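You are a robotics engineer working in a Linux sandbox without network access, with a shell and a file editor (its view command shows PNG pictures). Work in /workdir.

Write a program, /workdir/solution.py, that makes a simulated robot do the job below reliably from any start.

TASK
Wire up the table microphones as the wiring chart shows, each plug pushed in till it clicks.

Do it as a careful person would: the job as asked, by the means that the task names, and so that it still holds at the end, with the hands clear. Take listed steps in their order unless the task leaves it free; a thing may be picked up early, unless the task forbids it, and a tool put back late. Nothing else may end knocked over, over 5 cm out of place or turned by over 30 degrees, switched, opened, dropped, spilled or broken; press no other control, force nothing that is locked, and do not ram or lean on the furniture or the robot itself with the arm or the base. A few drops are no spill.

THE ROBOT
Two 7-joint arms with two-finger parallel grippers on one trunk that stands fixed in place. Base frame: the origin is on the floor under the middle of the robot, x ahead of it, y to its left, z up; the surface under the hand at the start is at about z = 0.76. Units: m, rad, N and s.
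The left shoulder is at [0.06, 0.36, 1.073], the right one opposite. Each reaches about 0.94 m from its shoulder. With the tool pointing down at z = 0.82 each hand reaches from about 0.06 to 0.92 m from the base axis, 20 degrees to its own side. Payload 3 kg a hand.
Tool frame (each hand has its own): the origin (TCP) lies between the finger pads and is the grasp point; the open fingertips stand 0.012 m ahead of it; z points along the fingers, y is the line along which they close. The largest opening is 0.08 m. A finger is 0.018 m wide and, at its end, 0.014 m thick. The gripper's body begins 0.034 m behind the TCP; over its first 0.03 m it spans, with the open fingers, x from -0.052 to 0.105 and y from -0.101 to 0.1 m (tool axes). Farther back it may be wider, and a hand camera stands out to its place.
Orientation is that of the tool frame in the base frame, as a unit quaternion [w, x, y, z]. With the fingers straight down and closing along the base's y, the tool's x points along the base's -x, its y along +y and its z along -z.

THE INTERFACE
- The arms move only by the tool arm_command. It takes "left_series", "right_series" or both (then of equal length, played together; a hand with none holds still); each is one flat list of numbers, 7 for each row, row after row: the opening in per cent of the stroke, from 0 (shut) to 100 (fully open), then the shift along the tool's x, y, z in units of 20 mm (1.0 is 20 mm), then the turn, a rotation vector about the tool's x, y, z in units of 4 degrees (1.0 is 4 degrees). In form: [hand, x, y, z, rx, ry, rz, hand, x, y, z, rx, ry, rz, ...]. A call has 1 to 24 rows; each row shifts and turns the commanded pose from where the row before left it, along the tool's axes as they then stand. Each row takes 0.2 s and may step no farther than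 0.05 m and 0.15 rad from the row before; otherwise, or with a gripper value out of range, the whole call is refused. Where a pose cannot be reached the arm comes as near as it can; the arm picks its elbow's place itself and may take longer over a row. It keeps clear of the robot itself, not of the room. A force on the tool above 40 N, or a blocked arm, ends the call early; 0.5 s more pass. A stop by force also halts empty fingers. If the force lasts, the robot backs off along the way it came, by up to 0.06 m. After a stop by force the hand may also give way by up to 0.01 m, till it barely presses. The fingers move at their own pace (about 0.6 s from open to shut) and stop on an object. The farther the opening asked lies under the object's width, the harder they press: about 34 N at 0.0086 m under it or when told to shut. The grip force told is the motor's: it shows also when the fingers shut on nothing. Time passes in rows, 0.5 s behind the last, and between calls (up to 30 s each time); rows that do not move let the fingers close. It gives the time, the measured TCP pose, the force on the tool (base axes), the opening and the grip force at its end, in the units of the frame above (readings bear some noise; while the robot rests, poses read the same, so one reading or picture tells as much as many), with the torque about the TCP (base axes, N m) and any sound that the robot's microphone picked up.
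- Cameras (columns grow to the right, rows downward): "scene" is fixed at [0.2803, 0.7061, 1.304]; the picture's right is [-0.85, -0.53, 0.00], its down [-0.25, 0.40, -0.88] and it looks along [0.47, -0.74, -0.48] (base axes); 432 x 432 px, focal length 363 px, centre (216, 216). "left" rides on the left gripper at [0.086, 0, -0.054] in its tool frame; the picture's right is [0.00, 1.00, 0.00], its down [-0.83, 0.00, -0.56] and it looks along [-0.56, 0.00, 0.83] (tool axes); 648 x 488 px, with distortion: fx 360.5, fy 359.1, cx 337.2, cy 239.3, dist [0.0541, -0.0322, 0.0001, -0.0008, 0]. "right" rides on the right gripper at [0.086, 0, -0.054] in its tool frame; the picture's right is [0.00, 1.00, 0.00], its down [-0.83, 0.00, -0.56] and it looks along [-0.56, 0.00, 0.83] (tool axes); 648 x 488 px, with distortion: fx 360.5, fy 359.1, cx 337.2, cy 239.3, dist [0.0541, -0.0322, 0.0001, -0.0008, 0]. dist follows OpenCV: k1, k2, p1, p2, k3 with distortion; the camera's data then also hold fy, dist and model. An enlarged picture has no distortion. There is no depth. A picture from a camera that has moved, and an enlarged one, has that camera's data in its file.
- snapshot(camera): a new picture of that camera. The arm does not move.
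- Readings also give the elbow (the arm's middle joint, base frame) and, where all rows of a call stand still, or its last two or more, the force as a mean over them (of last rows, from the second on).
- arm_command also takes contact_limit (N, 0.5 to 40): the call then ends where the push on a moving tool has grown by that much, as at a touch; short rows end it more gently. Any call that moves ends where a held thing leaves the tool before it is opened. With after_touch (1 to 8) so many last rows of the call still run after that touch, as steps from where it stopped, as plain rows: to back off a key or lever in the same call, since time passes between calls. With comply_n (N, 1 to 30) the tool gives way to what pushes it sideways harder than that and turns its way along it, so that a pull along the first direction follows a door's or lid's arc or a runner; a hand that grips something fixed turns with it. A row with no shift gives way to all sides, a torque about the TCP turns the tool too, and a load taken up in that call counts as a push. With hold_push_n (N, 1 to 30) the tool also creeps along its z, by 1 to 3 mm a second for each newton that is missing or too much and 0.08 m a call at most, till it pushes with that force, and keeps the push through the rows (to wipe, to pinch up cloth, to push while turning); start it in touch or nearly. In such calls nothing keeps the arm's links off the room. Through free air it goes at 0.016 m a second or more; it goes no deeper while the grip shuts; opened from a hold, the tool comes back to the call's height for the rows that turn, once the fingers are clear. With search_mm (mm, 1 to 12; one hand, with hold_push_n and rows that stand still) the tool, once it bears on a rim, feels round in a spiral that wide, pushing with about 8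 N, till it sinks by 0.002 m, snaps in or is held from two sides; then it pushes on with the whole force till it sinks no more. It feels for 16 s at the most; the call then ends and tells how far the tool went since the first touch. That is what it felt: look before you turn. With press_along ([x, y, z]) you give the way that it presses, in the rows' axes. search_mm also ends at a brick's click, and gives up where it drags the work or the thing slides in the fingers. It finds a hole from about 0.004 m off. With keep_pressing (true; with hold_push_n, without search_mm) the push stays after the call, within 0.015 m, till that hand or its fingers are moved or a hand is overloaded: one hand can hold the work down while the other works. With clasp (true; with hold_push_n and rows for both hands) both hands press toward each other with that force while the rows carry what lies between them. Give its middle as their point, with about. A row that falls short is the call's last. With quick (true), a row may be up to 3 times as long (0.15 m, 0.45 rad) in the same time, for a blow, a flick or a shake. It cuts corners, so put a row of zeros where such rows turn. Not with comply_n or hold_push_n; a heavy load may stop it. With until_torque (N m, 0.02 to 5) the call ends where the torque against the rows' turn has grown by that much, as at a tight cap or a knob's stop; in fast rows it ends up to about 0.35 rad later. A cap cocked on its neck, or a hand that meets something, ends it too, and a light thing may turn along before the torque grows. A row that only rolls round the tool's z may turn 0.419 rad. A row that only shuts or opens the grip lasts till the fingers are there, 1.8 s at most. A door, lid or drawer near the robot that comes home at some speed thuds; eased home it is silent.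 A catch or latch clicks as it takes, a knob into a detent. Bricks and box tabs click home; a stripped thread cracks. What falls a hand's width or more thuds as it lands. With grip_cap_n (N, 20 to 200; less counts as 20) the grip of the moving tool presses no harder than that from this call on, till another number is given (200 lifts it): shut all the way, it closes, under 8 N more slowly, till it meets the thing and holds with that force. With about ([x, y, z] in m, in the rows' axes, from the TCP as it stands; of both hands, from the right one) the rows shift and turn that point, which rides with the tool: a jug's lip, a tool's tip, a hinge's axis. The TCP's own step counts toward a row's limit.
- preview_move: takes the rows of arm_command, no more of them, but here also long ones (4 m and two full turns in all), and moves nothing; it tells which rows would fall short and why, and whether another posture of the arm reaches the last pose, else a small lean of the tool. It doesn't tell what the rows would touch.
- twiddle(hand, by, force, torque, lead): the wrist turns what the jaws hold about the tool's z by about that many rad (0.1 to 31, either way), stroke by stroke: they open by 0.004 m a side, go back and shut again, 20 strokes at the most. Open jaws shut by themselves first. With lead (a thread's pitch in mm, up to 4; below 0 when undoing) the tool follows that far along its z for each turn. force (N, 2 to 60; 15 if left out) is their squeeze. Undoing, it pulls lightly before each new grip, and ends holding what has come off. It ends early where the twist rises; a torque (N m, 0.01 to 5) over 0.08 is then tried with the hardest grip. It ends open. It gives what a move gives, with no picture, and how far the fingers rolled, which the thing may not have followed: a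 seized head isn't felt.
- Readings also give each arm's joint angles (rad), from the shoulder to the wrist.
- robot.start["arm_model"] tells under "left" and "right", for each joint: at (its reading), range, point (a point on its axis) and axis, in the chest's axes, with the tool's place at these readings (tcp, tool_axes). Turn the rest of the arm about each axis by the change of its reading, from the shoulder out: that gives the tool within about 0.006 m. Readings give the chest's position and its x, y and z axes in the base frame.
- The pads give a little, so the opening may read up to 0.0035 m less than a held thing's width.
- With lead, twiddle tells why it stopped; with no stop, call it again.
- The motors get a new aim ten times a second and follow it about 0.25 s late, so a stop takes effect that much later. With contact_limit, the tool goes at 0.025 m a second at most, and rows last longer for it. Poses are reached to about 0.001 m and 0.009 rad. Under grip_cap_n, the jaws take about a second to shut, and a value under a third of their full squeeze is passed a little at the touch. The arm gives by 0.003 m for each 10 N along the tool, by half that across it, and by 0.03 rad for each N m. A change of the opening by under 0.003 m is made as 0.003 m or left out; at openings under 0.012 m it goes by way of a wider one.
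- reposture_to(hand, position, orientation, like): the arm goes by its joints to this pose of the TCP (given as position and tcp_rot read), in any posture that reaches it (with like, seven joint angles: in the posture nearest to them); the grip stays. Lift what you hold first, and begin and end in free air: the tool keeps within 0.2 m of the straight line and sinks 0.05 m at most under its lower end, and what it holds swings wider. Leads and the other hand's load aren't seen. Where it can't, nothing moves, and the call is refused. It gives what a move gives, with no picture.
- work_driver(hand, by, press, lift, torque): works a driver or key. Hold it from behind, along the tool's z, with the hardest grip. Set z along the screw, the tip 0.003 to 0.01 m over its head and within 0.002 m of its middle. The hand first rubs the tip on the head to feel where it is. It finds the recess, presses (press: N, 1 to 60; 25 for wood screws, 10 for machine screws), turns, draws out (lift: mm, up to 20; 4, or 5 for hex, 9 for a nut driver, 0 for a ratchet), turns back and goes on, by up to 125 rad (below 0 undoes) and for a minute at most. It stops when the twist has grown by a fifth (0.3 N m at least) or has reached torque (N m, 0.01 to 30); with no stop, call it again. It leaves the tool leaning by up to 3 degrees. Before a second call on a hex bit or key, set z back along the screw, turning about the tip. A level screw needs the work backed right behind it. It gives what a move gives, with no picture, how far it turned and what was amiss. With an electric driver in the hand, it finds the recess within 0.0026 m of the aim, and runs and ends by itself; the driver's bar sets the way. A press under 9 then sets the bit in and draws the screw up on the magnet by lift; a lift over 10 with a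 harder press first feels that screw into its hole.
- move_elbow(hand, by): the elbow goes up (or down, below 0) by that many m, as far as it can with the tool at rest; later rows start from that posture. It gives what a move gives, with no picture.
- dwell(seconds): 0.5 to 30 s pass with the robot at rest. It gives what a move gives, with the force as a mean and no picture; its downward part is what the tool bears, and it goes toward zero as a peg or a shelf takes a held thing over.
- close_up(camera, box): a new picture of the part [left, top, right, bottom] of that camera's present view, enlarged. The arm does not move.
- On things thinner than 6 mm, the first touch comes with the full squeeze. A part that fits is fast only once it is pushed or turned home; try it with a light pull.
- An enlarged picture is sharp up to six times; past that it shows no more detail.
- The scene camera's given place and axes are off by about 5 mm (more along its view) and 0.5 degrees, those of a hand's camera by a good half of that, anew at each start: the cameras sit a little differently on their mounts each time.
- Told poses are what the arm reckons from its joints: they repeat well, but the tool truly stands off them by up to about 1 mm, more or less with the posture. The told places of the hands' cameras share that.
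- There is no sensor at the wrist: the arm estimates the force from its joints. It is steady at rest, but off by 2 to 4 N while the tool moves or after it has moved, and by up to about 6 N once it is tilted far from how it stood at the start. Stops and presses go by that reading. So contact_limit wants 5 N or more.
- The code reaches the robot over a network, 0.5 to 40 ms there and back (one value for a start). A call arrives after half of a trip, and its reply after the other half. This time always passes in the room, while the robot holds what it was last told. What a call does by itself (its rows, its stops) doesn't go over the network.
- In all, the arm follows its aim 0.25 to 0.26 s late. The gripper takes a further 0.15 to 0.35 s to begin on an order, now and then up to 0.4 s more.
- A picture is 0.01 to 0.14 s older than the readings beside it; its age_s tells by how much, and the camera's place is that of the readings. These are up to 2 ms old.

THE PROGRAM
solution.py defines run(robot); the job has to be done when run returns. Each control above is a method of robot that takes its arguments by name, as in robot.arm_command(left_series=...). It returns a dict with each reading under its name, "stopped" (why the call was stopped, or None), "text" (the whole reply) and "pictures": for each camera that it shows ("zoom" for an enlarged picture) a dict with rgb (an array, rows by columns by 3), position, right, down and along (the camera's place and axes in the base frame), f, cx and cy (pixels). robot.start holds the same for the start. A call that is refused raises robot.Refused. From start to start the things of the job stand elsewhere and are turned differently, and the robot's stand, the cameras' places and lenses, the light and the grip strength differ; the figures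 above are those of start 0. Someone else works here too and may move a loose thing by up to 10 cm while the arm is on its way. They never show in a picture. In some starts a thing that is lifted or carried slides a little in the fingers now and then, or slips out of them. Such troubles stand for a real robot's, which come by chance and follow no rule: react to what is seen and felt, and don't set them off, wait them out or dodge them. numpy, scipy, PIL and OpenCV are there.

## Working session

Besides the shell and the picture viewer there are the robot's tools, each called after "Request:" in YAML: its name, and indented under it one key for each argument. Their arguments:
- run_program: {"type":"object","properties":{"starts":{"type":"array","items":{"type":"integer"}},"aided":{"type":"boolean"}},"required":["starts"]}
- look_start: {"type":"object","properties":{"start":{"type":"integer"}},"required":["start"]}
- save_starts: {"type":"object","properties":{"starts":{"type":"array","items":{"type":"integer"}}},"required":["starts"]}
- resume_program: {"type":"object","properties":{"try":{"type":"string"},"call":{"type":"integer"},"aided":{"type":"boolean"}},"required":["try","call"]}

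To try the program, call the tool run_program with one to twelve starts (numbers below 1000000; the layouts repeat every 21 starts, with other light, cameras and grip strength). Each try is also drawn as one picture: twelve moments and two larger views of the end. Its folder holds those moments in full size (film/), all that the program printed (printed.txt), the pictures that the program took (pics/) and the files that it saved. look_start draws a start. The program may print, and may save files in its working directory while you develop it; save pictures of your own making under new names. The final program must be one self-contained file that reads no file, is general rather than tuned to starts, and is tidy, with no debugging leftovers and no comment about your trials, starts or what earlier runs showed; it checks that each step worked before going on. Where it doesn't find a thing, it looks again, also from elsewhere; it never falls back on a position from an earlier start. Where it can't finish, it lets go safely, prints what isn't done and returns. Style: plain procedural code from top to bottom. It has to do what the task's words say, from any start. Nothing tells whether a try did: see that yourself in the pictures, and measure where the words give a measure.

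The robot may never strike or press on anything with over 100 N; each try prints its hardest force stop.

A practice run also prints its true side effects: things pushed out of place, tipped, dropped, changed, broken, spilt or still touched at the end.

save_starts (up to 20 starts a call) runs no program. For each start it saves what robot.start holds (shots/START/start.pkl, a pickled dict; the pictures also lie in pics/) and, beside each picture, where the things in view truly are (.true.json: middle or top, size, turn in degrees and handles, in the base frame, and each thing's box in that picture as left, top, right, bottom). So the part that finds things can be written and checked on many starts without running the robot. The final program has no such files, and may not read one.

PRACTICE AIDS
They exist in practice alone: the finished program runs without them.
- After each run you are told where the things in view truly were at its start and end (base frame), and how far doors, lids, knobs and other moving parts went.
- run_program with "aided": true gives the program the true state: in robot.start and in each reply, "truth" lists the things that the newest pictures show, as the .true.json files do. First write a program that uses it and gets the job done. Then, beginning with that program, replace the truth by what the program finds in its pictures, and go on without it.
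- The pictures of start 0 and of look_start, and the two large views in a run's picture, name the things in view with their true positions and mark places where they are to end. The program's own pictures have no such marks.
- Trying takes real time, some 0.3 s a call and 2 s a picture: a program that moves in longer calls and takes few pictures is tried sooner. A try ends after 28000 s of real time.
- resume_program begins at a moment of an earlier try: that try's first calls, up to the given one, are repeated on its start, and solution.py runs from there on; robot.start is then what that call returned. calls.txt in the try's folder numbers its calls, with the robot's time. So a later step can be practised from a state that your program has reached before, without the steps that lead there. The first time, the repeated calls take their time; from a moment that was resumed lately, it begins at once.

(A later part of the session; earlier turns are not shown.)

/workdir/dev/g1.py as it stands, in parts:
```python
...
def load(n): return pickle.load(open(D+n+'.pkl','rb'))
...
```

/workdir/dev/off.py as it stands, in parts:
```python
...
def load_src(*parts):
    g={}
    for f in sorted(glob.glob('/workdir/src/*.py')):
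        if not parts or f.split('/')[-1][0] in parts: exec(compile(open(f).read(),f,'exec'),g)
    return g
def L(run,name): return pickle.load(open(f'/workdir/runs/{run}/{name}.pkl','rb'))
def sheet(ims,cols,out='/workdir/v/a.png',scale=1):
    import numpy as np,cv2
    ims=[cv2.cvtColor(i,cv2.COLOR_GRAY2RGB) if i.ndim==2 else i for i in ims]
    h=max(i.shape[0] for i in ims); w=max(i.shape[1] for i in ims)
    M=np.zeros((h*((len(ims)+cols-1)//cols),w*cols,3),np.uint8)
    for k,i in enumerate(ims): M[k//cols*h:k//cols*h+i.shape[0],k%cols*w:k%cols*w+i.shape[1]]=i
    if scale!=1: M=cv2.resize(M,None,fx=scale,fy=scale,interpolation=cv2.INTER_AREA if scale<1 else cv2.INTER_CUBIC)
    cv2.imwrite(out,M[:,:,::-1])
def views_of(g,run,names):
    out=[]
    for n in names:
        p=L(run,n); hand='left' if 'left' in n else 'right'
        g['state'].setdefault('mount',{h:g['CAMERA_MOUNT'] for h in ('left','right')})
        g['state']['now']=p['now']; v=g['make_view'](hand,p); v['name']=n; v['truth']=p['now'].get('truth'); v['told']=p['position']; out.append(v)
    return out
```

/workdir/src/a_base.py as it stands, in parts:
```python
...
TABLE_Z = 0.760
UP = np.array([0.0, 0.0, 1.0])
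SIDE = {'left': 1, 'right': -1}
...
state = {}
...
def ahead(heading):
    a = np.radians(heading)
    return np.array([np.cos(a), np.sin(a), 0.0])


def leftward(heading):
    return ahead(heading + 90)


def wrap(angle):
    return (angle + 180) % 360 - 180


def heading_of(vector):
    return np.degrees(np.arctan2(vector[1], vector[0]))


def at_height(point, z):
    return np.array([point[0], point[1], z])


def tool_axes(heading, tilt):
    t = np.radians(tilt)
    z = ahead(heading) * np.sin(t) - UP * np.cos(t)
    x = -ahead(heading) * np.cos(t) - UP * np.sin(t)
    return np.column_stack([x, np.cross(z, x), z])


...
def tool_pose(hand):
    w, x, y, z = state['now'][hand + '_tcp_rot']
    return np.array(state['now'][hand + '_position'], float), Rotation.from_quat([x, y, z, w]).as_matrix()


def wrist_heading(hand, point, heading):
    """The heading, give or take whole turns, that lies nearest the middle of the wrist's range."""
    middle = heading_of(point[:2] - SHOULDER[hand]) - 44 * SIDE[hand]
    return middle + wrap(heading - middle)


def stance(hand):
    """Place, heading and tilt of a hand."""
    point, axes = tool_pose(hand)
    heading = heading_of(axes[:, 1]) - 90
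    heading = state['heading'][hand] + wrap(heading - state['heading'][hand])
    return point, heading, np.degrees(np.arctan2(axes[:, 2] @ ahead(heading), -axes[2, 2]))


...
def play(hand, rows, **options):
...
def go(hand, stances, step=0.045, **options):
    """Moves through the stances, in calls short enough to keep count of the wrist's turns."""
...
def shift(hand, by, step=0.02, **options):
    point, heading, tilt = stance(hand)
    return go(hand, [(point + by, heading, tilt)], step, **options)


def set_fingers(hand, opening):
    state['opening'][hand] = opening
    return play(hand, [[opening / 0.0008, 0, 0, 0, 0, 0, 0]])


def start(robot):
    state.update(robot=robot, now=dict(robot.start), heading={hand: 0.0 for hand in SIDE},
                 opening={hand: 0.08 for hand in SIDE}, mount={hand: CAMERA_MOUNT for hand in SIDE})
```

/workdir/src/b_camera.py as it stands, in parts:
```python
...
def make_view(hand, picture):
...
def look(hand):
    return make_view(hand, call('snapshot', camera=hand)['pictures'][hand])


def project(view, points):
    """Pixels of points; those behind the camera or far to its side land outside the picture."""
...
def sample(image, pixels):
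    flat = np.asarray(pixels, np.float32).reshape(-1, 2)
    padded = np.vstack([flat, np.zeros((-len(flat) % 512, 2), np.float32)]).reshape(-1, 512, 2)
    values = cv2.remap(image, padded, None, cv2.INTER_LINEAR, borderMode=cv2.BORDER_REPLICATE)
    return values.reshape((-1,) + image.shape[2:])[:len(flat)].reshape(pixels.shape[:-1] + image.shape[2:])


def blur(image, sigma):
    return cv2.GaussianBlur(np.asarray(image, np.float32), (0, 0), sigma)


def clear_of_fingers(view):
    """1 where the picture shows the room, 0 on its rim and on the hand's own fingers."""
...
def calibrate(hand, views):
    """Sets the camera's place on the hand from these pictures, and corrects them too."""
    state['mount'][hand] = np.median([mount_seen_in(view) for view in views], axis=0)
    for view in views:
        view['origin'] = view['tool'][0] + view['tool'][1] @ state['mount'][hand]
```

```bash
cd /workdir; cat > src/c_units.py <<'EOF'


# ---------------------------------------------------------------- units and their sockets

LOW_Z, HIGH_Z = 0.782, 0.838
# Each socket: its colour, how far left of its unit's middle it is, and its height.
STACK_SOCKETS = {'control LINE': ('blue', -0.095, LOW_Z), 'control USB': ('white', -0.010, LOW_Z),
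                 'control REC': ('red', 0.085, LOW_Z), 'call box USB': ('white', -0.056, HIGH_Z),
                 'recorder IN': ('red', 0.033, HIGH_Z)}
SEAT_SOCKETS = {'IN': ('blue', 0.0308, LOW_Z), 'OUT': ('blue', -0.0308, LOW_Z)}
STACK_SIZE, SEAT_SIZE = (0.130, 0.244, 0.114), (0.120, 0.116, 0.060)
PLATE_HOLE = {'blue': (0.0148, 0.0112), 'white': (0.0134, 0.0058), 'red': (0.0055, 0.0055)}


def colour_level(rgb, colour):
    red, green, blue = np.moveaxis(rgb, -1, 0)
    if colour == 'blue':
        return np.maximum(blue - np.maximum(red, (red + green) / 2), 0)
    if colour == 'red':
        return np.maximum(red - 1.75 * green + 0.25 * blue, 0)
    return np.minimum(np.minimum(red, green), blue)


def plate_pattern(colour, across, up, soft):
    """How strongly a socket's plate shows its colour at these offsets from its middle."""
    def box(width, height):
        return (np.clip((width / 2 - np.abs(across)) / soft + 0.5, 0, 1)
                * np.clip((height / 2 - np.abs(up)) / soft + 0.5, 0, 1))
    face = 0.65 if colour == 'white' else 0.0
    return face + (1 - face) * box(0.022, 0.017) - box(*PLATE_HOLE[colour])


def plate_map(view, colour, places):
    """How well a plate fits the picture at each of these places."""
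    level = blur(colour_level(view['rgb'], colour), 0.8)
    across, up = (a.ravel() for a in np.meshgrid(np.array([-13, -9, -4.5, 0, 4.5, 9, 13]) / 1000,
                                                 np.array([-10.5, -7, -2, 2, 7, 10.5]) / 1000))
    pattern = plate_pattern(colour, across, up, 0.002)
    pattern = (pattern - pattern.mean()) / np.linalg.norm(pattern - pattern.mean())
    middle = project(view, places)
    rise = project(view, places + 0.01 * UP) - middle
    best = np.zeros(places.shape[:-1])
    for heading in (-20, 0, 20):
        side = project(view, places + 0.01 * leftward(heading)) - middle
        values = np.stack([sample(level, middle + 100 * (a * side + u * rise)) for a, u in zip(across, up)], -1)
        values -= values.mean(-1, keepdims=True)
        best = np.maximum(best, values @ pattern / np.sqrt((values ** 2).sum(-1) + 300))
    return best * sample(clear_of_fingers(view), middle)


def find_plates(views, colour):
    """Low sockets of a colour, from left to right."""
    x, y = np.meshgrid(np.arange(0.68, 0.92, 0.002), np.arange(-0.80, 0.50, 0.0015), indexing='ij')
    places = np.dstack([x, y, np.full_like(x, LOW_Z)])
    fit = np.max([plate_map(view, colour, places) for view in views], axis=0)
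    peaks = (fit == ndimage.maximum_filter(fit, size=(41, 41))) & (fit > 0.72)
    return sorted(places[peaks], key=lambda place: -place[1])


def make_unit(place, heading, size, sockets):
    return {'place': at_height(place, TABLE_Z), 'heading': heading, 'size': size, 'sockets': sockets}


def socket_place(unit, name):
    _, left, z = unit['sockets'][name]
    return at_height(unit['place'] + left * leftward(unit['heading']), z)


def find_units(views):
    """The stack of control unit, call box and recorder, and the four seats; None unless all are seen."""
    blues = find_plates(views, 'blue')
    span = STACK_SOCKETS['control REC'][1] - STACK_SOCKETS['control LINE'][1]
    pairs = [(red, blue) for red in find_plates(views, 'red') for blue in blues
             if red[1] > blue[1] and abs(np.linalg.norm(red - blue) - span) < 0.010]
    if not pairs:
        return None
    rec, line = pairs[0]
    heading = heading_of(rec - line) - 90
    units = {'stack': make_unit(line - STACK_SOCKETS['control LINE'][1] * leftward(heading), heading,
                                STACK_SIZE, STACK_SOCKETS)}
    rest = [blue for blue in blues if blue[1] < line[1]]
    while len(rest) > 1:
        left = rest.pop(0)
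        if abs(np.linalg.norm(left - rest[0]) - 2 * SEAT_SOCKETS['IN'][1]) < 0.008:
            right, name = rest.pop(0), f'seat {len(units)}'
            units[name] = make_unit((left + right) / 2, heading_of(left - right) - 90, SEAT_SIZE,
                                    {f'{name} {port}': socket for port, socket in SEAT_SOCKETS.items()})
    return units if len(units) == 5 else None


def plate_ray(view, unit, name):
    """The direction in which the picture shows a socket's middle, or None."""
    colour, place, left = unit['sockets'][name][0], socket_place(unit, name), leftward(unit['heading'])
    grain, reach = 0.00025, 28
    across, up = np.meshgrid(np.arange(-54 - reach, 55 + reach) * grain, np.arange(-42 - reach, 43 + reach) * grain)
    pixels = project(view, place + across[..., None] * left + up[..., None] * UP)
    if sample(clear_of_fingers(view), pixels[reach:-reach, reach:-reach]).min() < 0.5:
        return None
    pattern = plate_pattern(colour, across, up, 0.0008)[reach:-reach, reach:-reach]
    fit = cv2.matchTemplate(sample(colour_level(view['rgb'], colour), pixels), pattern.astype(np.float32),
                            cv2.TM_CCOEFF_NORMED)
    if fit.max() < 0.7:
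        return None
    crest = np.maximum(fit - fit.max() + 0.03, 0)
    row, column = np.array(ndimage.center_of_mass(crest)) - reach
    ray = place + grain * (column * left + row * UP) - view['origin']
    return ray / np.linalg.norm(ray)


def fit_unit(unit, views):
    """Moves a unit to where the pictures show its sockets; returns the sightings."""
    def misses(x, sightings):
        trial = {**unit, 'place': at_height(x, TABLE_Z), 'heading': 1000 * x[2]}
        offsets = [np.cross(socket_place(trial, name) + x[3] * UP - view['origin'], ray) for name, view, ray in sightings]
        return 1000 * np.append(np.ravel(offsets), 0.5 * x[3])

    for _ in range(2):
        sightings = [(name, view, plate_ray(view, unit, name)) for name in unit['sockets'] for view in views]
        sightings = [sighting for sighting in sightings if sighting[2] is not None]
        if len({name for name, _, _ in sightings}) < 2:
            break
        x = least_squares(misses, [*unit['place'][:2], unit['heading'] / 1000, 0], args=(sightings,),
                          x_scale=1e-3, loss='soft_l1').x
        unit.update(place=at_height(x, TABLE_Z), heading=1000 * x[2], rise=x[3])
    return sightings
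EOF
cat > dev/t_units.py <<'EOF'
import sys; sys.path.insert(0,'dev')
from off import *
import numpy as np
g=load_src()
def prep(s):
    g['state'].clear(); out={}
    for h,names in (('left',['o_left0','o_left1','u_left0','u_left1']),('right',['o_right0','o_right1','o_right2','u_right0','u_right1'])):
        vs=views_of(g,f'013_start{s}',names); g['calibrate'](h,vs[:3]); 
        for v in vs: v['origin']=v['tool'][0]+v['tool'][1]@g['state']['mount'][h]; out[v['name']]=v
    return out
if __name__=='__main__':
  for s in range(10):
    V=prep(s); t=time.time()
    vs=[v for n,v in V.items() if n[0]=='u' or n in('o_right1','o_right2','o_right0')]
    u=g['find_units'](vs)
    if u is None:
        print(s,'none',np.round(g['find_plates'](vs,'blue'),3)[:,:2].tolist(),np.round(g['find_plates'](vs,'red'),3).tolist()); continue
    o=[]
    for n,un in u.items():
        p0,h0=un['place'].copy(),un['heading']
        si=g['fit_unit'](un,list(V.values()))
        o.append(f"({un['place'][0]:.3f},{un['place'][1]:.3f},{un['heading']:.0f} d{np.linalg.norm(un['place']-p0)*1000:.1f},{un['heading']-h0:.0f} z{un.get('rise',9)*1000:.1f} n{len(si)})")
    print(s,*o,round(time.time()-t,1))
EOF
python3 dev/t_units.py
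```

```text
0 (0.777,0.133,0 d1.0,0 z1.1 n14) (0.798,-0.076,-2 d0.6,-0 z-0.4 n3) (0.799,-0.224,-0 d1.9,-2 z1.0 n4) (0.791,-0.388,0 d3.7,0 z1.4 n4) (0.769,-0.528,-3 d2.2,-1 z0.5 n3) 2.1
1 (0.767,0.139,16 d4.7,-0 z2.5 n12) (0.785,-0.072,3 d6.4,-0 z2.0 n3) (0.824,-0.226,1 d8.2,-3 z4.0 n5) (0.815,-0.388,4 d4.9,1 z2.8 n4) (0.836,-0.542,-16 d2.6,3 z1.4 n3) 2.0
2 (0.772,0.091,8 d3.3,0 z1.9 n13) (0.800,-0.115,1 d1.8,-1 z0.5 n3) (0.809,-0.275,2 d0.4,-3 z-1.4 n2) (0.790,-0.432,1 d2.0,2 z0.2 n5) (0.813,-0.596,1 d3.1,1 z1.7 n3) 2.0
3 (0.796,0.135,1 d2.0,0 z1.1 n11) (0.803,-0.067,-2 d1.2,-2 z-1.0 n2) (0.812,-0.217,2 d4.1,-1 z2.0 n4) (0.796,-0.380,-4 d4.5,0 z2.7 n5) (0.781,-0.542,-4 d4.1,-0 z1.0 n3) 2.0
4 (0.777,0.183,5 d5.1,-0 z1.9 n11) (0.799,-0.014,-2 d5.4,0 z2.1 n5) (0.814,-0.177,-3 d6.1,-1 z2.0 n6) (0.836,-0.334,-2 d3.2,0 z0.6 n4) (0.857,-0.493,2 d2.6,0 z0.6 n5) 2.0
5 (0.771,0.201,1 d3.8,0 z2.3 n10) (0.761,-0.020,-4 d1.3,-0 z1.2 n7) (0.795,-0.175,1 d3.8,-1 z1.8 n6) (0.800,-0.331,-0 d2.6,2 z0.6 n4) (0.834,-0.488,3 d4.5,-0 z0.8 n5) 2.3
6 none [[0.754, 0.155], [0.788, 0.073], [0.79, 0.002], [0.79, -0.092], [0.792, -0.16], [0.792, -0.251], [0.796, -0.317], [0.772, -0.415], [0.76, -0.473]] [[0.758, 0.335, 0.782]]
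7 (0.795,0.108,10 d3.3,-0 z1.3 n11) (0.799,-0.116,0 d3.1,0 z1.7 n4) (0.766,-0.271,2 d1.5,0 z1.1 n3) (0.782,-0.431,-4 d2.5,-1 z1.6 n5) (0.778,-0.590,-1 d4.9,1 z2.6 n3) 2.1
8 (0.768,0.106,20 d3.5,0 z2.1 n13) (0.771,-0.114,-2 d3.7,-0 z2.0 n7) (0.791,-0.273,3 d6.3,1 z2.9 n4) (0.780,-0.425,-0 d4.6,-2 z3.2 n7) (0.787,-0.570,-4 d5.0,4 z3.6 n4) 2.3
9 none [[0.816, 0.062], [0.806, -0.034], [0.808, -0.097], [0.808, -0.191], [0.808, -0.259], [0.82, -0.352], [0.824, -0.422], [0.794, -0.514], [0.794, -0.58]] [[0.832, 0.239, 0.782], [0.684, -0.208, 0.782]]
```

```bash
cd /workdir; sed -i 's/^LOW_Z, HIGH_Z = 0.782, 0.838/LOW_Z, HIGH_Z = 0.783, 0.839/; s/2 \* SEAT_SOCKETS\[.IN.\]\[1\]) < 0.008/2 * SEAT_SOCKETS['"'"'IN'"'"'][1]) < 0.013/' src/c_units.py; cat > dev/t_u2.py <<'EOF'
from t_units import *
for s in range(10):
    V=prep(s)
    vs=[v for n,v in V.items() if n[0]=='u' or n in('o_right1','o_right2','o_right0')]
    u=g['find_units'](vs)
    if u is None: print(s,'none',np.round(g['find_plates'](vs,'blue'),3)[:,:2].tolist(),np.round(g['find_plates'](vs,'red'),3).tolist()); continue
    o=[]
    for n,un in u.items():
        si=g['fit_unit'](un,list(V.values()))
        for name in un['sockets']:
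            r=[(v,ray) for nn,v,ray in si if nn==name]
            lat=[];zz=[]
            for v,ray in r:
                a=g['ahead'](un['heading']); P=v['origin']+ray*((un['place']-v['origin'])@a)/(ray@a)
                lat.append((P-un['place'])@g['leftward'](un['heading'])); zz.append(P[2])
            o.append(f"{np.mean(lat)*1000:.1f}/{(np.mean(zz)-.76)*1000:.1f}" if lat else '-')
        o.append('|')
    print(s,*o)
EOF
cd dev; python3 t_u2.py
```

```text
0 -95.4/23.1 -10.5/22.4 85.1/23.5 -56.1/79.2 33.2/79.1 | 31.3/21.2 -31.3/21.4 | 31.1/23.2 -32.4/23.6 | 32.8/23.6 -31.3/23.7 | 31.4/23.0 -32.6/22.9 |
1 -95.3/24.9 -10.1/24.6 84.9/24.5 -55.7/80.5 33.5/80.5 | 30.6/24.3 -30.7/24.2 | 31.1/26.1 -31.8/26.3 | 31.9/25.1 -31.9/25.0 | 31.5/24.0 -32.6/23.7 |
2 -94.3/23.8 -9.5/23.5 84.8/24.0 -55.7/80.3 33.0/80.4 | 32.6/23.3 -31.4/23.0 | 31.7/20.9 -31.6/21.0 | 31.3/22.3 -32.9/22.5 | 32.0/24.1 -31.2/24.1 |
3 -95.5/23.0 -10.1/23.1 84.7/23.5 -55.5/79.0 33.3/79.5 | 31.3/21.2 -31.3/21.3 | 31.2/24.1 -32.5/24.5 | 32.7/24.5 -31.2/24.6 | 31.4/23.5 -32.5/23.4 |
4 -95.0/24.2 -9.9/23.8 84.9/24.0 -56.0/79.7 32.9/80.2 | 31.1/24.0 -32.4/24.7 | 32.3/24.3 -31.7/24.1 | 31.9/22.9 -31.9/22.8 | 31.3/22.6 -31.9/22.9 |
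5 -95.1/24.3 -9.9/24.4 85.1/24.3 -56.2/80.3 33.0/80.5 | 32.1/23.3 -31.9/23.1 | 32.5/24.0 -31.4/23.8 | 32.1/22.9 -32.0/22.9 | 31.5/22.8 -31.9/23.2 |
6 -94.0/25.5 -9.2/23.9 85.3/25.1 -56.5/80.7 32.8/80.6 | 32.6/24.2 -32.4/24.4 | 32.0/24.2 -31.2/24.1 | 31.7/24.5 -32.6/24.0 | 31.3/24.9 -32.4/24.7 |
7 -94.9/23.4 -10.0/23.1 85.1/23.4 -56.1/79.2 32.8/79.4 | 32.6/24.2 -31.1/23.9 | 31.6/23.6 -32.2/23.2 | 31.3/23.9 -32.4/23.7 | 32.1/24.9 -31.2/24.9 |
8 -95.3/24.3 -9.6/23.5 84.9/24.4 -55.8/80.4 33.9/80.6 | 32.0/24.1 -31.5/24.1 | 32.0/25.0 -31.5/25.2 | 31.7/24.5 -32.0/24.7 | 31.7/25.6 -31.5/26.0 |
9 -95.1/24.5 -10.1/24.2 84.9/24.7 -55.8/80.0 33.2/80.0 | 31.5/20.4 -31.5/20.6 | 31.2/23.7 -33.1/24.3 | 31.9/25.4 -31.9/25.3 | 31.5/24.6 -32.3/24.5 |
```

```bash
cd /workdir; sed -i 's/^LOW_Z, HIGH_Z = 0.783, 0.839/LOW_Z, HIGH_Z = 0.784, 0.840/; s/0.0308/0.032/g; s/) < 0.013/) < 0.011/' src/c_units.py; grep -h grip runs/007_start0/printed.txt | head -2 | cut -c1-200; cat dev/e6.py; cut -c1-220 runs/009_start0/printed.txt | head -50; grep -v joint runs/010_start0/printed.txt | cut -c1-400
```

```text
grip 0.0152 34.3 [0.6522, 0.0414, 0.7754] [0.2, -0.2, -0.4]
def run(robot):
    begin(robot); S['grip']['left']=0; cinit('left')
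    for dy,dz in [(y,0) for y in (-2,-1.5,-1,-0.5,0,0.5,1,1.5,2,2.5)]+[(0,z) for z in (-2.5,-2,-1.5,-1,-.5,.5,1,1.5)]:
        P=np.array([0.739,0.123+dy/1000,0.7908+dz/1000])
        cmove('left',P-[0.002,0,0]); r0=cmove('left',P+[0.003,0,0],step=0.002)
        r=cmove('left',P+[0.009,0,0],step=0.002)
        print(dy,dz,r0['left_position'],r['left_position'],r['left_force'],extra(r))
        cmove('left',P-[0.002,0,0],step=0.003)
    snap('left'); print(tp('w',[0.75,0.12]))
-2 0 [0.7412, 0.1211, 0.7907] [0.7431, 0.1206, 0.7909] [-15.4, 1.1, 3.7] []
-1.5 0 [0.741, 0.1215, 0.7904] [0.7433, 0.1213, 0.791] [-16.3, 1.1, 3.6] []
-1 0 [0.7412, 0.1223, 0.7902] [0.7433, 0.1216, 0.7909] [-16.1, 0.9, 2.6] []
-0.5 0 [0.7405, 0.1225, 0.7901] [0.7431, 0.1219, 0.7901] [-14.4, -0.3, 3.1] []
0 0 [0.7407, 0.1231, 0.79] [0.743, 0.1236, 0.7899] [-12.6, 0.3, 4.1] []
0.5 0 [0.7404, 0.1237, 0.7899] [0.7431, 0.1233, 0.7899] [-12.1, 1.3, 3.7] []
1 0 [0.7401, 0.1238, 0.7903] [0.7431, 0.1235, 0.7901] [-12.4, 0.5, 2.6] []
1.5 0 [0.7398, 0.1247, 0.7897] [0.7431, 0.1241, 0.7895] [-11.7, -0.7, 2.4] []
2 0 [0.7402, 0.1247, 0.7894] [0.7431, 0.1247, 0.79] [-11.8, 1.7, 2.8] []
2.5 0 [0.7404, 0.1255, 0.7896] [0.743, 0.1251, 0.7894] [-10.5, 0.2, 2.4] []
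0 -2.5 [0.7399, 0.1232, 0.7868] [0.7432, 0.1227, 0.7868] [-8.3, 0.5, 1.5] []
0 -2 [0.7397, 0.1228, 0.7875] [0.7432, 0.1225, 0.7873] [-7.9, 1.5, 1.8] []
0 -1.5 [0.7395, 0.1229, 0.7877] [0.7432, 0.1224, 0.7874] [-8.4, -0.2, 0.4] []
0 -1 [0.7397, 0.1228, 0.7879] [0.743, 0.1228, 0.7881] [-9.1, 0.0, 1.4] []
0 -0.5 [0.7391, 0.1225, 0.7884] [0.7434, 0.1228, 0.7887] [-8.0, 0.6, 1.9] []
0 0.5 [0.7391, 0.1231, 0.7896] [0.7434, 0.1225, 0.7893] [-8.6, 0.2, 1.7] []
0 1 [0.7388, 0.1234, 0.7896] [0.7434, 0.1229, 0.7898] [-4.9, -0.9, 1.3] []
0 1.5 [0.7386, 0.1226, 0.7901] [0.7437, 0.1231, 0.7905] [-5.2, -0.5, 2.3] []
([0.746, 0.123, 0.782], -90.0, 91)
STOP stopped in row 5 (left hand): the force on the tool passed its limit at 40 N (the readings are from after the stop); the commanded pose is now the measured one
t: 22.5
left_position: [0.7542, 0.1235, 0.7916]
left_tcp_rot: [0.243, -0.004, 0.97, 0.002]
left_force: [-3.0, -1.4, 1.4]
left_mean force: [-10.41, -0.11, 1.46]
left_ft_torque: [0.04, -0.37, -0.06]
left_opening: 0.0152
left_grasp_force: 34.3
left_elbow: [0.2819, 0.1479, 1.1849]
right_position: [0.5459, -0.2195, 1.1109]
right_tcp_rot: [0.0, 0.0, 1.0, 0.0]
right_force: [0.3, -0.9, 0.8]
right_mean force: [0.48, -1.62, 0.26]
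right_ft_torque: [0.01, -0.05, -0.05]
right_opening: 0.08
right_grasp_force: 0.0
right_elbow: [0.0908, -0.347, 1.398]
the left tool went since the first touch: [0.0112, 0.003, 0.0018]
chest position: [-0.0001, 0.0, 1.073]
chest axes: [[1.0, 0.0, 0.0001], [0.0, 1.0, 0.0001], [-0.0001, -0.0001, 1.0]]
heard: snap
stops so far: 1, the hardest at 40 N
stopped in row 5 (left hand): the force on the tool passed its limit at 40 N (the readings are from after the stop); the commanded pose is now the measured one
([0.765, 0.123, 0.783], -90.0, 93)
```

```bash
cd /workdir; cat > src/e_moves.py <<'EOF'


# ---------------------------------------------------------------- moving among the units

WORK_TILT = 30
TRAVEL_Z, CARRY_Z = 0.90, 0.812
# Corners of a hand in its tool frame: fingers, body, the nose on its front and the camera behind.
HAND_OUTLINE = np.array(
    [(x, y, 0.012) for x in (-0.009, 0.009) for y in (-0.03, 0, 0.03)]
    + [(x, y, z) for y in np.linspace(-0.101, 0.101, 9) for x, z in ((-0.017, -0.034), (0.017, -0.034), (-0.03, -0.07), (0.03, -0.07))]
    + [(-0.052, y, -0.046) for y in (-0.01, 0.01)]
    + [(x, y, z) for y in (-0.02, 0.02) for x, z in ((0.08, -0.034), (0.105, -0.064), (0.06, -0.06))])


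def gap_to(unit, points):
    """Distance of points from a unit's box; 0 inside."""
    depth, width, height = unit['size']
    local = (points - unit['place']) @ np.column_stack([ahead(unit['heading']), leftward(unit['heading']), UP])
    outside = np.abs(local - [depth / 2, 0, 0]) - [depth / 2, width / 2, height]
    return np.linalg.norm(np.maximum(outside, 0), axis=-1)


def hand_room(point, heading, tilt):
    """The least distance between a hand in this stance and the units."""
    outline = point + HAND_OUTLINE @ tool_axes(heading, tilt).T
    return min(gap_to(unit, outline).min() for unit in state['units'].values())


def way_room(stances):
    return min(hand_room(*(a + (b - a) * share for a, b in zip(begin, end)))
               for begin, end in zip(stances, stances[1:]) for share in np.linspace(0, 1, 12))


def travel(hand, point, heading, tilt):
    """Takes an empty hand to a stance, over the top of whatever is between."""
    here = stance(hand)
    there = (point, wrist_heading(hand, point, heading), tilt)
    level = max(TRAVEL_Z, min(here[0][2], point[2]))
    stances = [there]
    if here[0][2] < level - 0.005:
        stances.insert(0, (at_height(here[0], level), *here[1:]))
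    if point[2] < level - 0.005:
        stances.insert(-1, (at_height(point, level), *there[1:]))
    return go(hand, stances)


def park(hand):
    state['opening'][hand] = 0.08
    travel(hand, np.array([0.48, 0.52 * SIDE[hand], 1.0]), 0, 0)


def take_turn(hand):
    """Parks the other hand, if it was the last to work."""
    if state.get('working') != hand:
        park('left' if hand == 'right' else 'right')
    state['working'] = hand


def unit_of(socket):
    return next(unit for unit in state['units'].values() if socket in unit['sockets'])


def survey_units():
    views = []
    for hand, stops in (('right', (-0.25, -0.52)), ('left', (0.0, 0.26))):
        take_turn(hand)
        seen = []
        for y in stops:
            travel(hand, np.array([0.62, y, 0.925]), 0, 22)
            seen.append(look(hand))
        calibrate(hand, seen + [state['first view'][hand]])
        views += seen
    state['units'] = find_units(views)
    return views


def measure_sockets(hand, names):
    """Looks at each socket from where the hand will stand to plug in, and notes where it is."""
    take_turn(hand)
    state['opening'][hand] = 0.08
    views = {}
    for name in names:
        unit = unit_of(name)
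        there = (socket_place(unit, name) - 0.06 * ahead(unit['heading']) + 0.04 * UP, unit['heading'], WORK_TILT)
        if views and way_room([stance(hand), there]) > 0.015:
            go(hand, [there])
        else:
            travel(hand, *there)
        views[name] = look(hand)
    for unit in state['units'].values():
        own = [views[name] for name in names if name in unit['sockets']]
        for name, view, ray in fit_unit(unit, own) if own else []:
            if view is views.get(name):
                normal = ahead(unit['heading'])
                state['sockets'][hand, name] = view['origin'] + ray * ((unit['place'] - view['origin']) @ normal) / (ray @ normal)
EOF
cat > src/f_plug.py <<'EOF'


# ---------------------------------------------------------------- handling a plug

PLUG_Z, GRASP_Z, GRASP_BACK = 0.7665, 0.776, 0.010
BODY_LENGTH, BODY_HEIGHT, BOOT_LENGTH = 0.026, 0.013, 0.010
BODY_WIDTH = {'blue': 0.016, 'white': 0.016, 'red': 0.013}
TIP_LENGTH = {'blue': 0.013, 'white': 0.009, 'red': 0.014}


def grasp_place(plug):
    return at_height(plug['place'] - GRASP_BACK * ahead(plug['heading']), GRASP_Z)


def settle(hand, point, heading, tilt, offset=np.zeros(3), within=0.0004):
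    """Corrects the hand till the point that rides at this offset in its tool frame is at the given place."""
    for _ in range(4):
        here, axes = tool_pose(hand)
        if np.linalg.norm(here + axes @ offset - point) < within:
            break
        go(hand, [(point - tool_axes(heading, tilt) @ offset, heading, tilt)])


def pick_up(hand, plug):
    state['opening'][hand] = BODY_WIDTH[plug['colour']] + 0.014
    point = grasp_place(plug)
    heading = wrist_heading(hand, point, plug['heading'])
    travel(hand, point + 0.05 * UP, heading, WORK_TILT)
    dbg_look(hand, 'hover')
    go(hand, [(point + 0.008 * UP, heading, WORK_TILT)], step=0.02)
    go(hand, [(point, heading, WORK_TILT)], step=0.004)
    set_fingers(hand, 0.0)
    here, axes = tool_pose(hand)
    tip = axes.T @ (at_height(plug['place'], PLUG_Z) - here
                    + (BODY_LENGTH / 2 + TIP_LENGTH[plug['colour']]) * ahead(heading))
    dbg('picked', plug['colour'], state['now'][hand + '_opening'], stance(hand), 'aim', point, heading)
    dbg_look(hand, 'grasp')
    return {'colour': plug['colour'], 'tip': tip * [1, 0, 1], 'tilt': stance(hand)[2]}


def carry(hand, point, heading, tilt):
    """Takes a held plug to a stance, low over the table and round the units."""
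    here = stance(hand)
    level = max(CARRY_Z, point[2] + 0.005)
    lifted = (at_height(here[0], max(CARRY_Z, here[0][2])), *here[1:])
    there = (at_height(point, level), wrist_heading(hand, point, heading), tilt)
    ways = [[lifted, there]]
    for back in (0.02, 0.05, 0.08, 0.11):
        ways.append([lifted, (lifted[0] - [back, 0, 0], *lifted[1:]), (there[0] - [back / 2, 0, 0], *there[1:]), there])
    need = min(0.008, hand_room(*lifted) - 0.001, hand_room(*there) - 0.001)
    way = next((way for way in ways if way_room(way) >= need), ways[-1])
    return go(hand, way, step=0.025)


def push_in(hand, held, socket):
    unit, mouth = unit_of(socket), state['sockets'][hand, socket]
    inward, length = ahead(unit['heading']), TIP_LENGTH[held['colour']]
    heading, tilt = unit['heading'], held['tilt']
    offset = tool_axes(heading, tilt) @ held['tip']
    carry(hand, mouth - 0.035 * inward - offset, heading, tilt)
    dbg_look(hand, 'before')
    go(hand, [(mouth - 0.02 * inward - offset, heading, tilt), (mouth - 0.005 * inward - offset, heading, tilt)], step=0.015)
    settle(hand, mouth - 0.005 * inward, heading, tilt, held['tip'])

    def where():
        here, axes = tool_pose(hand)
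        d = here + axes @ held['tip'] - mouth
        return np.round(1000 * np.array([d @ inward, d @ leftward(heading), d[2]]), 1)

    def force():
        return np.round(np.array(state['now'][hand + '_force']) @ np.column_stack([inward, leftward(heading), UP]), 1)
    dbg('aligned', socket, where(), force())
    reply = shift(hand, (0.005 + length) * inward, step=0.0015, contact_limit=7)
    dbg(' touched', where(), force(), heard(reply), (reply['stopped'] or '')[:40])
    clicked = 'snap' in heard(reply)
    if not clicked and where()[0] < 4:
        reply = play(hand, [[0] * 7] * 5, hold_push_n=10, search_mm=4, press_along=list(tool_pose(hand)[1].T @ inward))
        dbg(' searched', where(), force(), heard(reply), (reply['stopped'] or '')[:60], reply['t'])
        clicked = 'snap' in heard(reply)
    for _ in range(10):
        if clicked or force()[0] < -30:
            break
        reply = shift(hand, 0.0015 * inward)
        dbg(' pushed', where(), force(), heard(reply), (reply['stopped'] or '')[:60])
        clicked = 'snap' in heard(reply)
    return clicked


def heard(reply):
    return ' '.join(line for line in reply['text'].split('\n') if line.startswith('heard'))


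def let_go(hand, colour):
    set_fingers(hand, BODY_WIDTH[colour] + 0.014)
    shift(hand, 0.04 * UP - 0.02 * ahead(stance(hand)[1]))
EOF
python3 - <<'EOF'
import re
p='/workdir/src/a_base.py'; s=open(p).read()
s=s.replace("mount={hand: CAMERA_MOUNT for hand in SIDE})","mount={hand: CAMERA_MOUNT for hand in SIDE}, sockets={})\n    state['first view'] = {hand: make_view(hand, robot.start['pictures'][hand]) for hand in SIDE}")
open(p,'w').write(s)
EOF
cat > dev/dbg.py <<'EOF'

import pickle
DBG = {'n': 0}
np.set_printoptions(precision=4, suppress=True, linewidth=200)
def dbg(*a):
    def f(x):
        if isinstance(x, (float, np.floating)): return round(float(x), 4)
        if isinstance(x, np.ndarray): return np.round(x, 4).tolist()
        if isinstance(x, (tuple, list)): return [f(y) for y in x]
        return x
    with open('log.txt', 'a') as o: print(f"[{state['now']['t']:.0f}]", *[f(x) for x in a], file=o)
def dbg_keep(view, tag):
    DBG['n'] += 1
    v = dict(view); v['rgb'] = view['rgb'].astype(np.uint8); v['truth'] = state['now'].get('truth'); v['t'] = state['now']['t']
    v['units'] = state.get('units'); v['plugged'] = dict(state.get('plugged', {}))
    pickle.dump(v, open(f"v{DBG['n']:03d}_{tag}.pkl", 'wb'))
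def dbg_look(hand, tag):
    v = look(hand); dbg_keep(v, tag); return v
def V(*a): return np.array(a, float)
EOF
cat > dev/p3.py <<'EOF'

def true_leads():
    T = state['now']['truth']; out = []
    plugs = [t for t in T if 'plug' in t['name']]
    def mk(t):
        c = t['name'].split()[0]; h = t['yaw'] + 90
        return {'colour': c, 'heading': h, 'tilt': t['tilt'], 'place': np.array(t['centre']) - ahead(h) * (TIP_LENGTH[c] - BOOT_LENGTH) / 2}
    lead = None
    for t in T:
        if 'lead' in t['name']: lead = []; out.append(lead)
        elif 'plug' in t['name'] and lead is not None: lead.append(mk(t))
    return out
def overhead(hand, y):
    state['opening'][hand] = 0.08
    travel(hand, V(0.655, y, 1.0), 0, -18); dbg_look(hand, 'over')
    L = true_leads()
    dbg('leads', *[[(p['colour'][0], *np.round(p['place'], 3), round(wrap(p['heading'])), p['tilt']) for p in l] for l in L])
    return L
def run(robot):
    start(robot)
    for v in survey_units(): dbg_keep(v, 'unit')
    measure_sockets('right', ['seat 1 OUT', 'seat 2 IN', 'seat 2 OUT', 'seat 3 IN', 'seat 3 OUT', 'seat 4 IN', 'seat 4 OUT'])
    for n, u in state['units'].items(): dbg(n, u['place'], u['heading'], u.get('rise'))
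    for k, p in state['sockets'].items(): dbg(k, p)
    h = 'right'
    for a, b in (('seat 3 OUT', 'seat 4 IN'), ('seat 2 OUT', 'seat 3 IN'), ('seat 1 OUT', 'seat 2 IN')):
        mid = (state['sockets'][h, a] + state['sockets'][h, b]) / 2
        L = [l for l in overhead(h, -0.38) if len(l) == 2 and l[0]['colour'] == 'blue' and max(p['place'][2] for p in l) < 0.775 and l[0]['place'][1] + l[1]['place'][1] < -0.3]
        opts = []
        for l in L:
            for A, B in (l, l[::-1]):
                if hand_room(grasp_place(A), A['heading'], 30) < 0.004: continue
                s, s2 = (a, b) if wrap(A['heading']) > 0 else (b, a)
                d = np.linalg.norm(B['place'] - state['sockets'][h, s])
                opts.append((abs(d - 0.3) - 0.3 * A['place'][0], A, B, s, s2))
        _, A, B, s, s2 = min(opts, key=lambda o: o[0])
        dbg('choose', A['place'], A['heading'], s)
        held = pick_up(h, A); ok = push_in(h, held, s); let_go(h, 'blue')
        if not ok: return
        m = state['sockets'][h, s]
        L = overhead(h, np.clip(m[1] + (-0.12 if s == a else 0.12), -0.62, 0))
        l = min([l for l in L if l], key=lambda l: min(np.linalg.norm(p['place'] - m) for p in l))
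        B = max(l, key=lambda p: np.linalg.norm(p['place'] - m))
        dbg('B', B['place'], B['heading'], hand_room(grasp_place(B), B['heading'], 30))
        if len(l) < 2 or hand_room(grasp_place(B), B['heading'], 30) < 0.003: return
        held = pick_up(h, B); ok = push_in(h, held, s2); let_go(h, 'blue')
        if not ok: return
    overhead(h, -0.33)
EOF
cat > dev/mk.sh <<'EOF'
#!/bin/bash
cd /workdir; cat src/*.py dev/dbg.py "$@" > solution.py; python3 -m py_compile solution.py
EOF
chmod +x dev/mk.sh; dev/mk.sh dev/p3.py
```

```text
(no output)
```

Request:
run_program:
  starts: [0]
  aided: true

```text
start 0: the program ran to its end; ended at 90 s after 78 calls; force stops 0; side effects: none; picture: runs/014_start0/film.png
truly, at the start (base frame, m): red audio lead middle [0.609, 0.162, 0.763]; red audio plug middle [0.624, 0.326, 0.766], turned -5.0 degrees; red audio plug middle [0.594, -0.002, 0.766], turned 175.0 degrees; white usb lead middle [0.705, 0.183, 0.763]; white usb plug middle [0.761, 0.335, 0.766], turned -20.0 degrees; white usb plug middle [0.648, 0.031, 0.766], turned 160.0 degrees; blue network lead middle [0.733, 0.087, 0.763]; blue network plug middle [0.767, 0.246, 0.766], turned -4.0 degrees; blue network plug middle [0.691, -0.07, 0.766], turned 170.0 degrees; blue network lead middle [0.701, -0.482, 0.763]; blue network plug middle [0.725, -0.319, 0.766], turned -9.0 degrees; blue network plug middle [0.677, -0.645, 0.766], turned 171.0 degrees; blue network lead middle [0.609, -0.4, 0.763]; blue network plug middle [0.582, -0.238, 0.766], turned 9.0 degrees; blue network plug middle [0.635, -0.563, 0.766], turned -171.0 degrees; blue network lead middle [0.671, -0.33, 0.763]
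truly, at the end (base frame, m): red audio lead middle [0.609, 0.162, 0.763]; red audio plug middle [0.624, 0.326, 0.766], turned -5.0 degrees; red audio plug middle [0.594, -0.002, 0.766], turned 175.0 degrees; white usb lead middle [0.705, 0.183, 0.763]; white usb plug middle [0.761, 0.335, 0.766], turned -20.0 degrees; white usb plug middle [0.648, 0.031, 0.766], turned 160.0 degrees; blue network lead middle [0.733, 0.087, 0.763]; blue network plug middle [0.767, 0.246, 0.766], turned -4.0 degrees; blue network lead middle [0.701, -0.482, 0.763]; blue network plug middle [0.725, -0.319, 0.766], turned -9.0 degrees; blue network plug middle [0.677, -0.645, 0.766], turned 171.0 degrees; blue network lead middle [0.683, -0.443, 0.774]; blue network plug middle [0.781, -0.42, 0.784], turned -89.0 degrees; blue network plug middle [0.761, -0.495, 0.784], turned -93.0 degrees; seat three microphone middle [0.905, -0.384, 0.921], turned -88.0 degrees; seat four microphone middle [0.882, -0.534, 0.921], turned -94.0 degrees
```

```bash
cd /workdir; cat runs/014_start0/log.txt; cat > dev/sh.py <<'EOF'
import sys; sys.path.insert(0,'/workdir/dev')
from off import *
import numpy as np, cv2, os, re
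run=sys.argv[1]; pat=sys.argv[2]; cols=int(sys.argv[3]); sc=float(sys.argv[4])
ims=[]
for r in sorted(glob.glob(f'/workdir/runs/{run}')):
  for f in sorted(glob.glob(f'{r}/v*.pkl')):
    n=os.path.basename(f)[:-4]
    if re.search(pat,n):
        v=pickle.load(open(f,'rb')); im=np.ascontiguousarray(v['rgb'][::-1,::-1]); cv2.putText(im,f"{os.path.basename(r)} {n} t{v['t']:.0f}",(4,480),0,0.6,(0,255,0),2); ims.append(im)
sheet(ims,cols,scale=sc)
EOF
python3 dev/sh.py 014_start0 'over|hover|grasp|before' 4 0.7
```

```text
[29] stack [0.7761, 0.135, 0.76] -1.273 None
[29] seat 1 [0.795, -0.0755, 0.76] -1.8183 None
[29] seat 2 [0.7985, -0.2232, 0.76] -0.9679 -0.0
[29] seat 3 [0.7897, -0.387, 0.76] 0.0317 0.0
[29] seat 4 [0.7672, -0.5276, 0.76] -3.6772 -0.0
[29] ['right', 'seat 1 OUT'] [0.794, -0.1063, 0.7837]
[29] ['right', 'seat 2 IN'] [0.799, -0.1912, 0.784]
[29] ['right', 'seat 2 OUT'] [0.7979, -0.2551, 0.784]
[29] ['right', 'seat 3 IN'] [0.7897, -0.3551, 0.784]
[29] ['right', 'seat 3 OUT'] [0.7897, -0.4188, 0.784]
[29] ['right', 'seat 4 IN'] [0.7692, -0.4958, 0.784]
[29] ['right', 'seat 4 OUT'] [0.7651, -0.5595, 0.784]
[32] leads [['r', 0.624, 0.324, 0.766, 85, 90], ['r', 0.594, -0.0, 0.766, -95, 90]] [['w', 0.761, 0.335, 0.766, 70, 90], ['w', 0.648, 0.031, 0.766, -110, 90]] [['b', 0.767, 0.245, 0.766, 86, 90], ['b', 0.691, -0.069, 0.766, -100, 90]] [['b', 0.725, -0.32, 0.766, 81, 90], ['b', 0.677, -0.644, 0.766, -99, 90]] [['b', 0.582, -0.239, 0.766, 99, 90], ['b', 0.635, -0.562, 0.766, -81, 90]] []
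[32] choose [0.6348, -0.5615, 0.766] -81.0 seat 4 IN
[39] picked blue 0.0152 [[0.6332, -0.5519, 0.7759], -80.7494, 29.7734] aim [0.6332, -0.5516, 0.776] -81.0
[47] aligned seat 4 IN [-5.1, 0.1, 0.4] [0.4, -0.3, 0.5]
[50]  touched [9.2, 0.5, 0.2] [0.5, -2.3, 0.1]  stopped in row 12 (right hand): the forc
[50]  pushed [9.1, 0.4, 0.2] [-5.1, -2.1, 1.5]  
[51]  pushed [9.1, 0.5, 0.2] [-7.8, -2.7, 1.9]  
[52]  pushed [10.4, 0.6, 0.2] [-10.9, -1.3, 1.3]  
[53]  pushed [10.7, 0.5, 0.2] [-12.6, -1.4, 1.4]  
[53]  pushed [13.3, 1.0, 0.1] [-10.6, -0.1, 0.9]  
[54]  pushed [14.9, 0.9, 0.1] [-9.3, -0.9, 2.2]  
[55]  pushed [16.2, 1.1, 0.2] [-10.3, -0.3, 2.2] heard: snap 
[61] leads [['r', 0.624, 0.324, 0.766, 85, 90], ['r', 0.594, -0.0, 0.766, -95, 90]] [['w', 0.761, 0.335, 0.766, 70, 90], ['w', 0.648, 0.031, 0.766, -110, 90]] [['b', 0.767, 0.245, 0.766, 86, 90], ['b', 0.691, -0.069, 0.766, -100, 90]] [['b', 0.725, -0.32, 0.766, 81, 90], ['b', 0.677, -0.644, 0.766, -99, 90]] [['b', 0.58, -0.253, 0.766, 105, 90], ['b', 0.76, -0.494, 0.784, -4, 90]] []
[61] B [0.5804, -0.2534, 0.766] 105.0 0.0991
[69] picked blue 0.0152 [[0.5834, -0.2632, 0.7762], 104.9636, 30.0082] aim [0.583, -0.2631, 0.776] 105.0
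[78] aligned seat 3 OUT [-5.1, 0.6, 0.2] [1.0, -0.7, -0.7]
[80]  touched [4.6, 0.2, -0.3] [-0.0, -1.2, 0.3]  stopped in row 8 (right hand): the force
[81]  pushed [4.8, 0.2, -0.4] [-3.3, -3.4, 0.4]  
[82]  pushed [6.0, 0.2, -0.5] [-4.1, -2.8, 0.5]  
[83]  pushed [7.3, 0.3, -0.4] [-6.2, -3.4, 0.6]  
[83]  pushed [8.7, 0.2, -0.7] [-6.0, -2.4, 0.4]  
[84]  pushed [9.1, 0.2, -0.7] [-8.1, -2.0, 0.8]  
[85]  pushed [10.1, 0.1, -0.6] [-8.9, -3.1, 1.7]  
[86]  pushed [10.8, 0.1, -0.6] [-11.6, -1.7, 4.6]  
[86]  pushed [12.9, -0.3, -0.4] [-11.3, -1.5, 2.7]  
[87]  pushed [14.9, -0.7, -0.5] [-10.6, -3.0, 3.0]  
[88]  pushed [15.9, -0.6, -0.5] [-10.6, -2.1, 2.5]  
```

View /workdir/v/a.png

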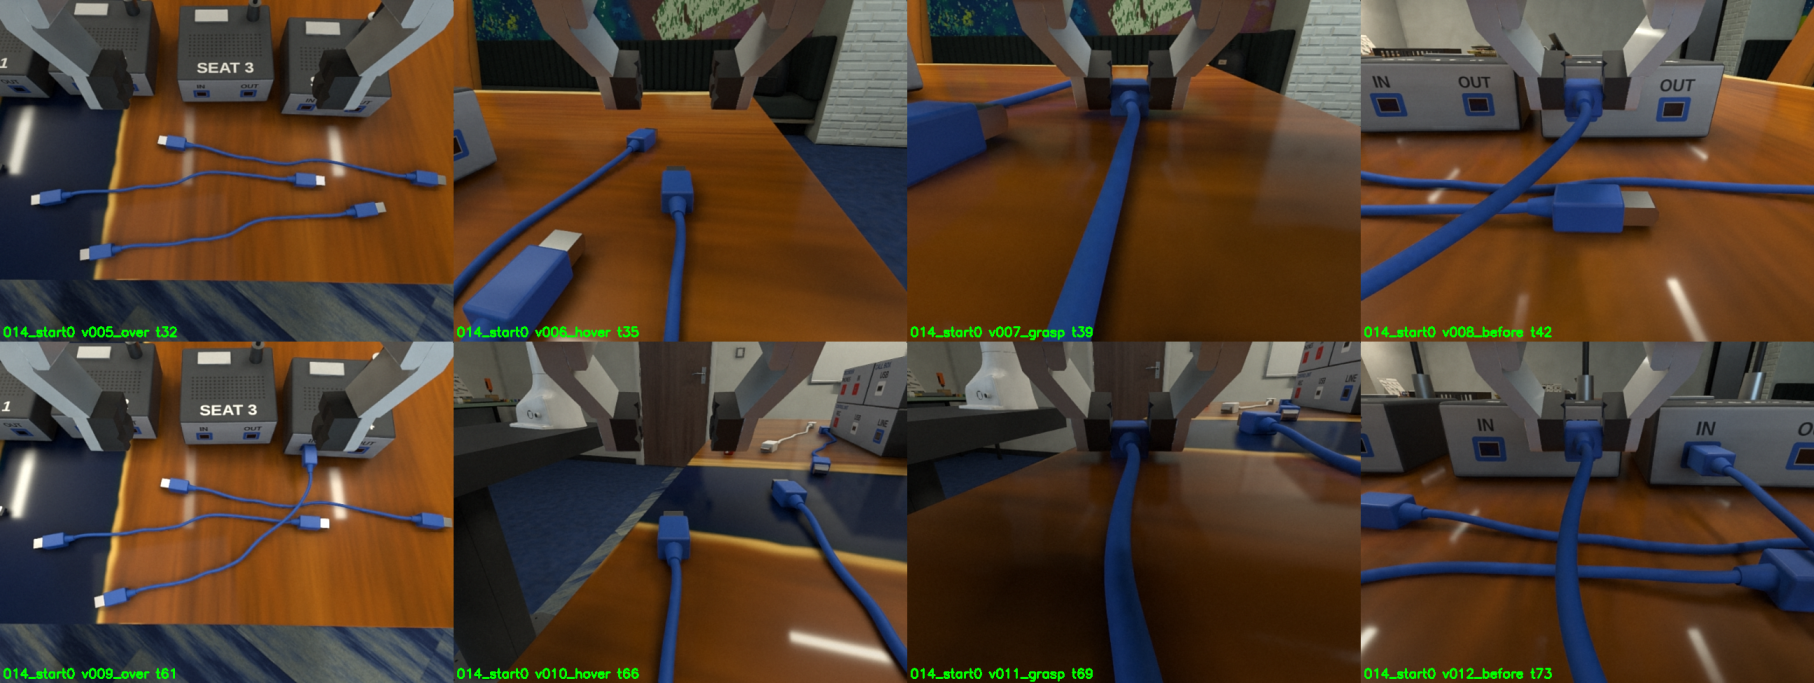

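```bash
cd /workdir; tail -32 runs/014_start0/calls.txt | cut -c1-150; ls runs/014_start0/film; python3 - <<'EOF'
import pickle,glob
for f in sorted(glob.glob('/workdir/runs/014_start0/v*.pkl'))[-5:]:
    v=pickle.load(open(f,'rb')); print(f[-18:],[ (t['name'],t['centre'],t.get('yaw'),t.get('size')) for t in v['truth'] if 'plug' not in t['name'] and 'lead' not in t['name']])
EOF
grep -l 'control unit' shots/*/pics/*.true.json | head; grep -ho '"name": "[^"]*"' shots/*/pics/*.true.json | sort | uniq -c
```

```text
47 54.1 s arm_command
48 54.8 s arm_command
49 56.4 s arm_command
50 57.5 s arm_command
51 60.6 s arm_command
52 60.6 s snapshot
53 65.5 s arm_command
54 65.5 s snapshot
55 66.6 s arm_command
56 67.7 s arm_command
57 68.8 s arm_command
58 68.8 s snapshot
59 73.3 s arm_command
60 73.3 s snapshot
61 75.4 s arm_command
62 76.2 s arm_command
63 76.9 s arm_command
64 77.6 s arm_command
65 78.3 s arm_command
66 80.5 s arm_command
67 81.2 s arm_command
68 81.9 s arm_command
69 82.6 s arm_command
70 83.4 s arm_command
71 84.1 s arm_command
72 84.8 s arm_command
73 85.5 s arm_command
74 86.3 s arm_command
75 87.0 s arm_command
76 87.8 s arm_command
77 89.1 s arm_command
78 90.2 s arm_command
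00_0s.png
01_7s.png
02_19s.png
03_24s.png
04_32s.png
05_42s.png
06_50s.png
07_61s.png
08_67s.png
09_73s.png
10_86s.png
11_90s.png
t0/v008_before.pkl []
art0/v009_over.pkl []
rt0/v010_hover.pkl []
rt0/v011_grasp.pkl []
t0/v012_before.pkl []
    240 "name": "blue network lead"
    360 "name": "blue network plug"
     60 "name": "red audio lead"
    120 "name": "red audio plug"
     60 "name": "white usb lead"
    120 "name": "white usb plug"
```

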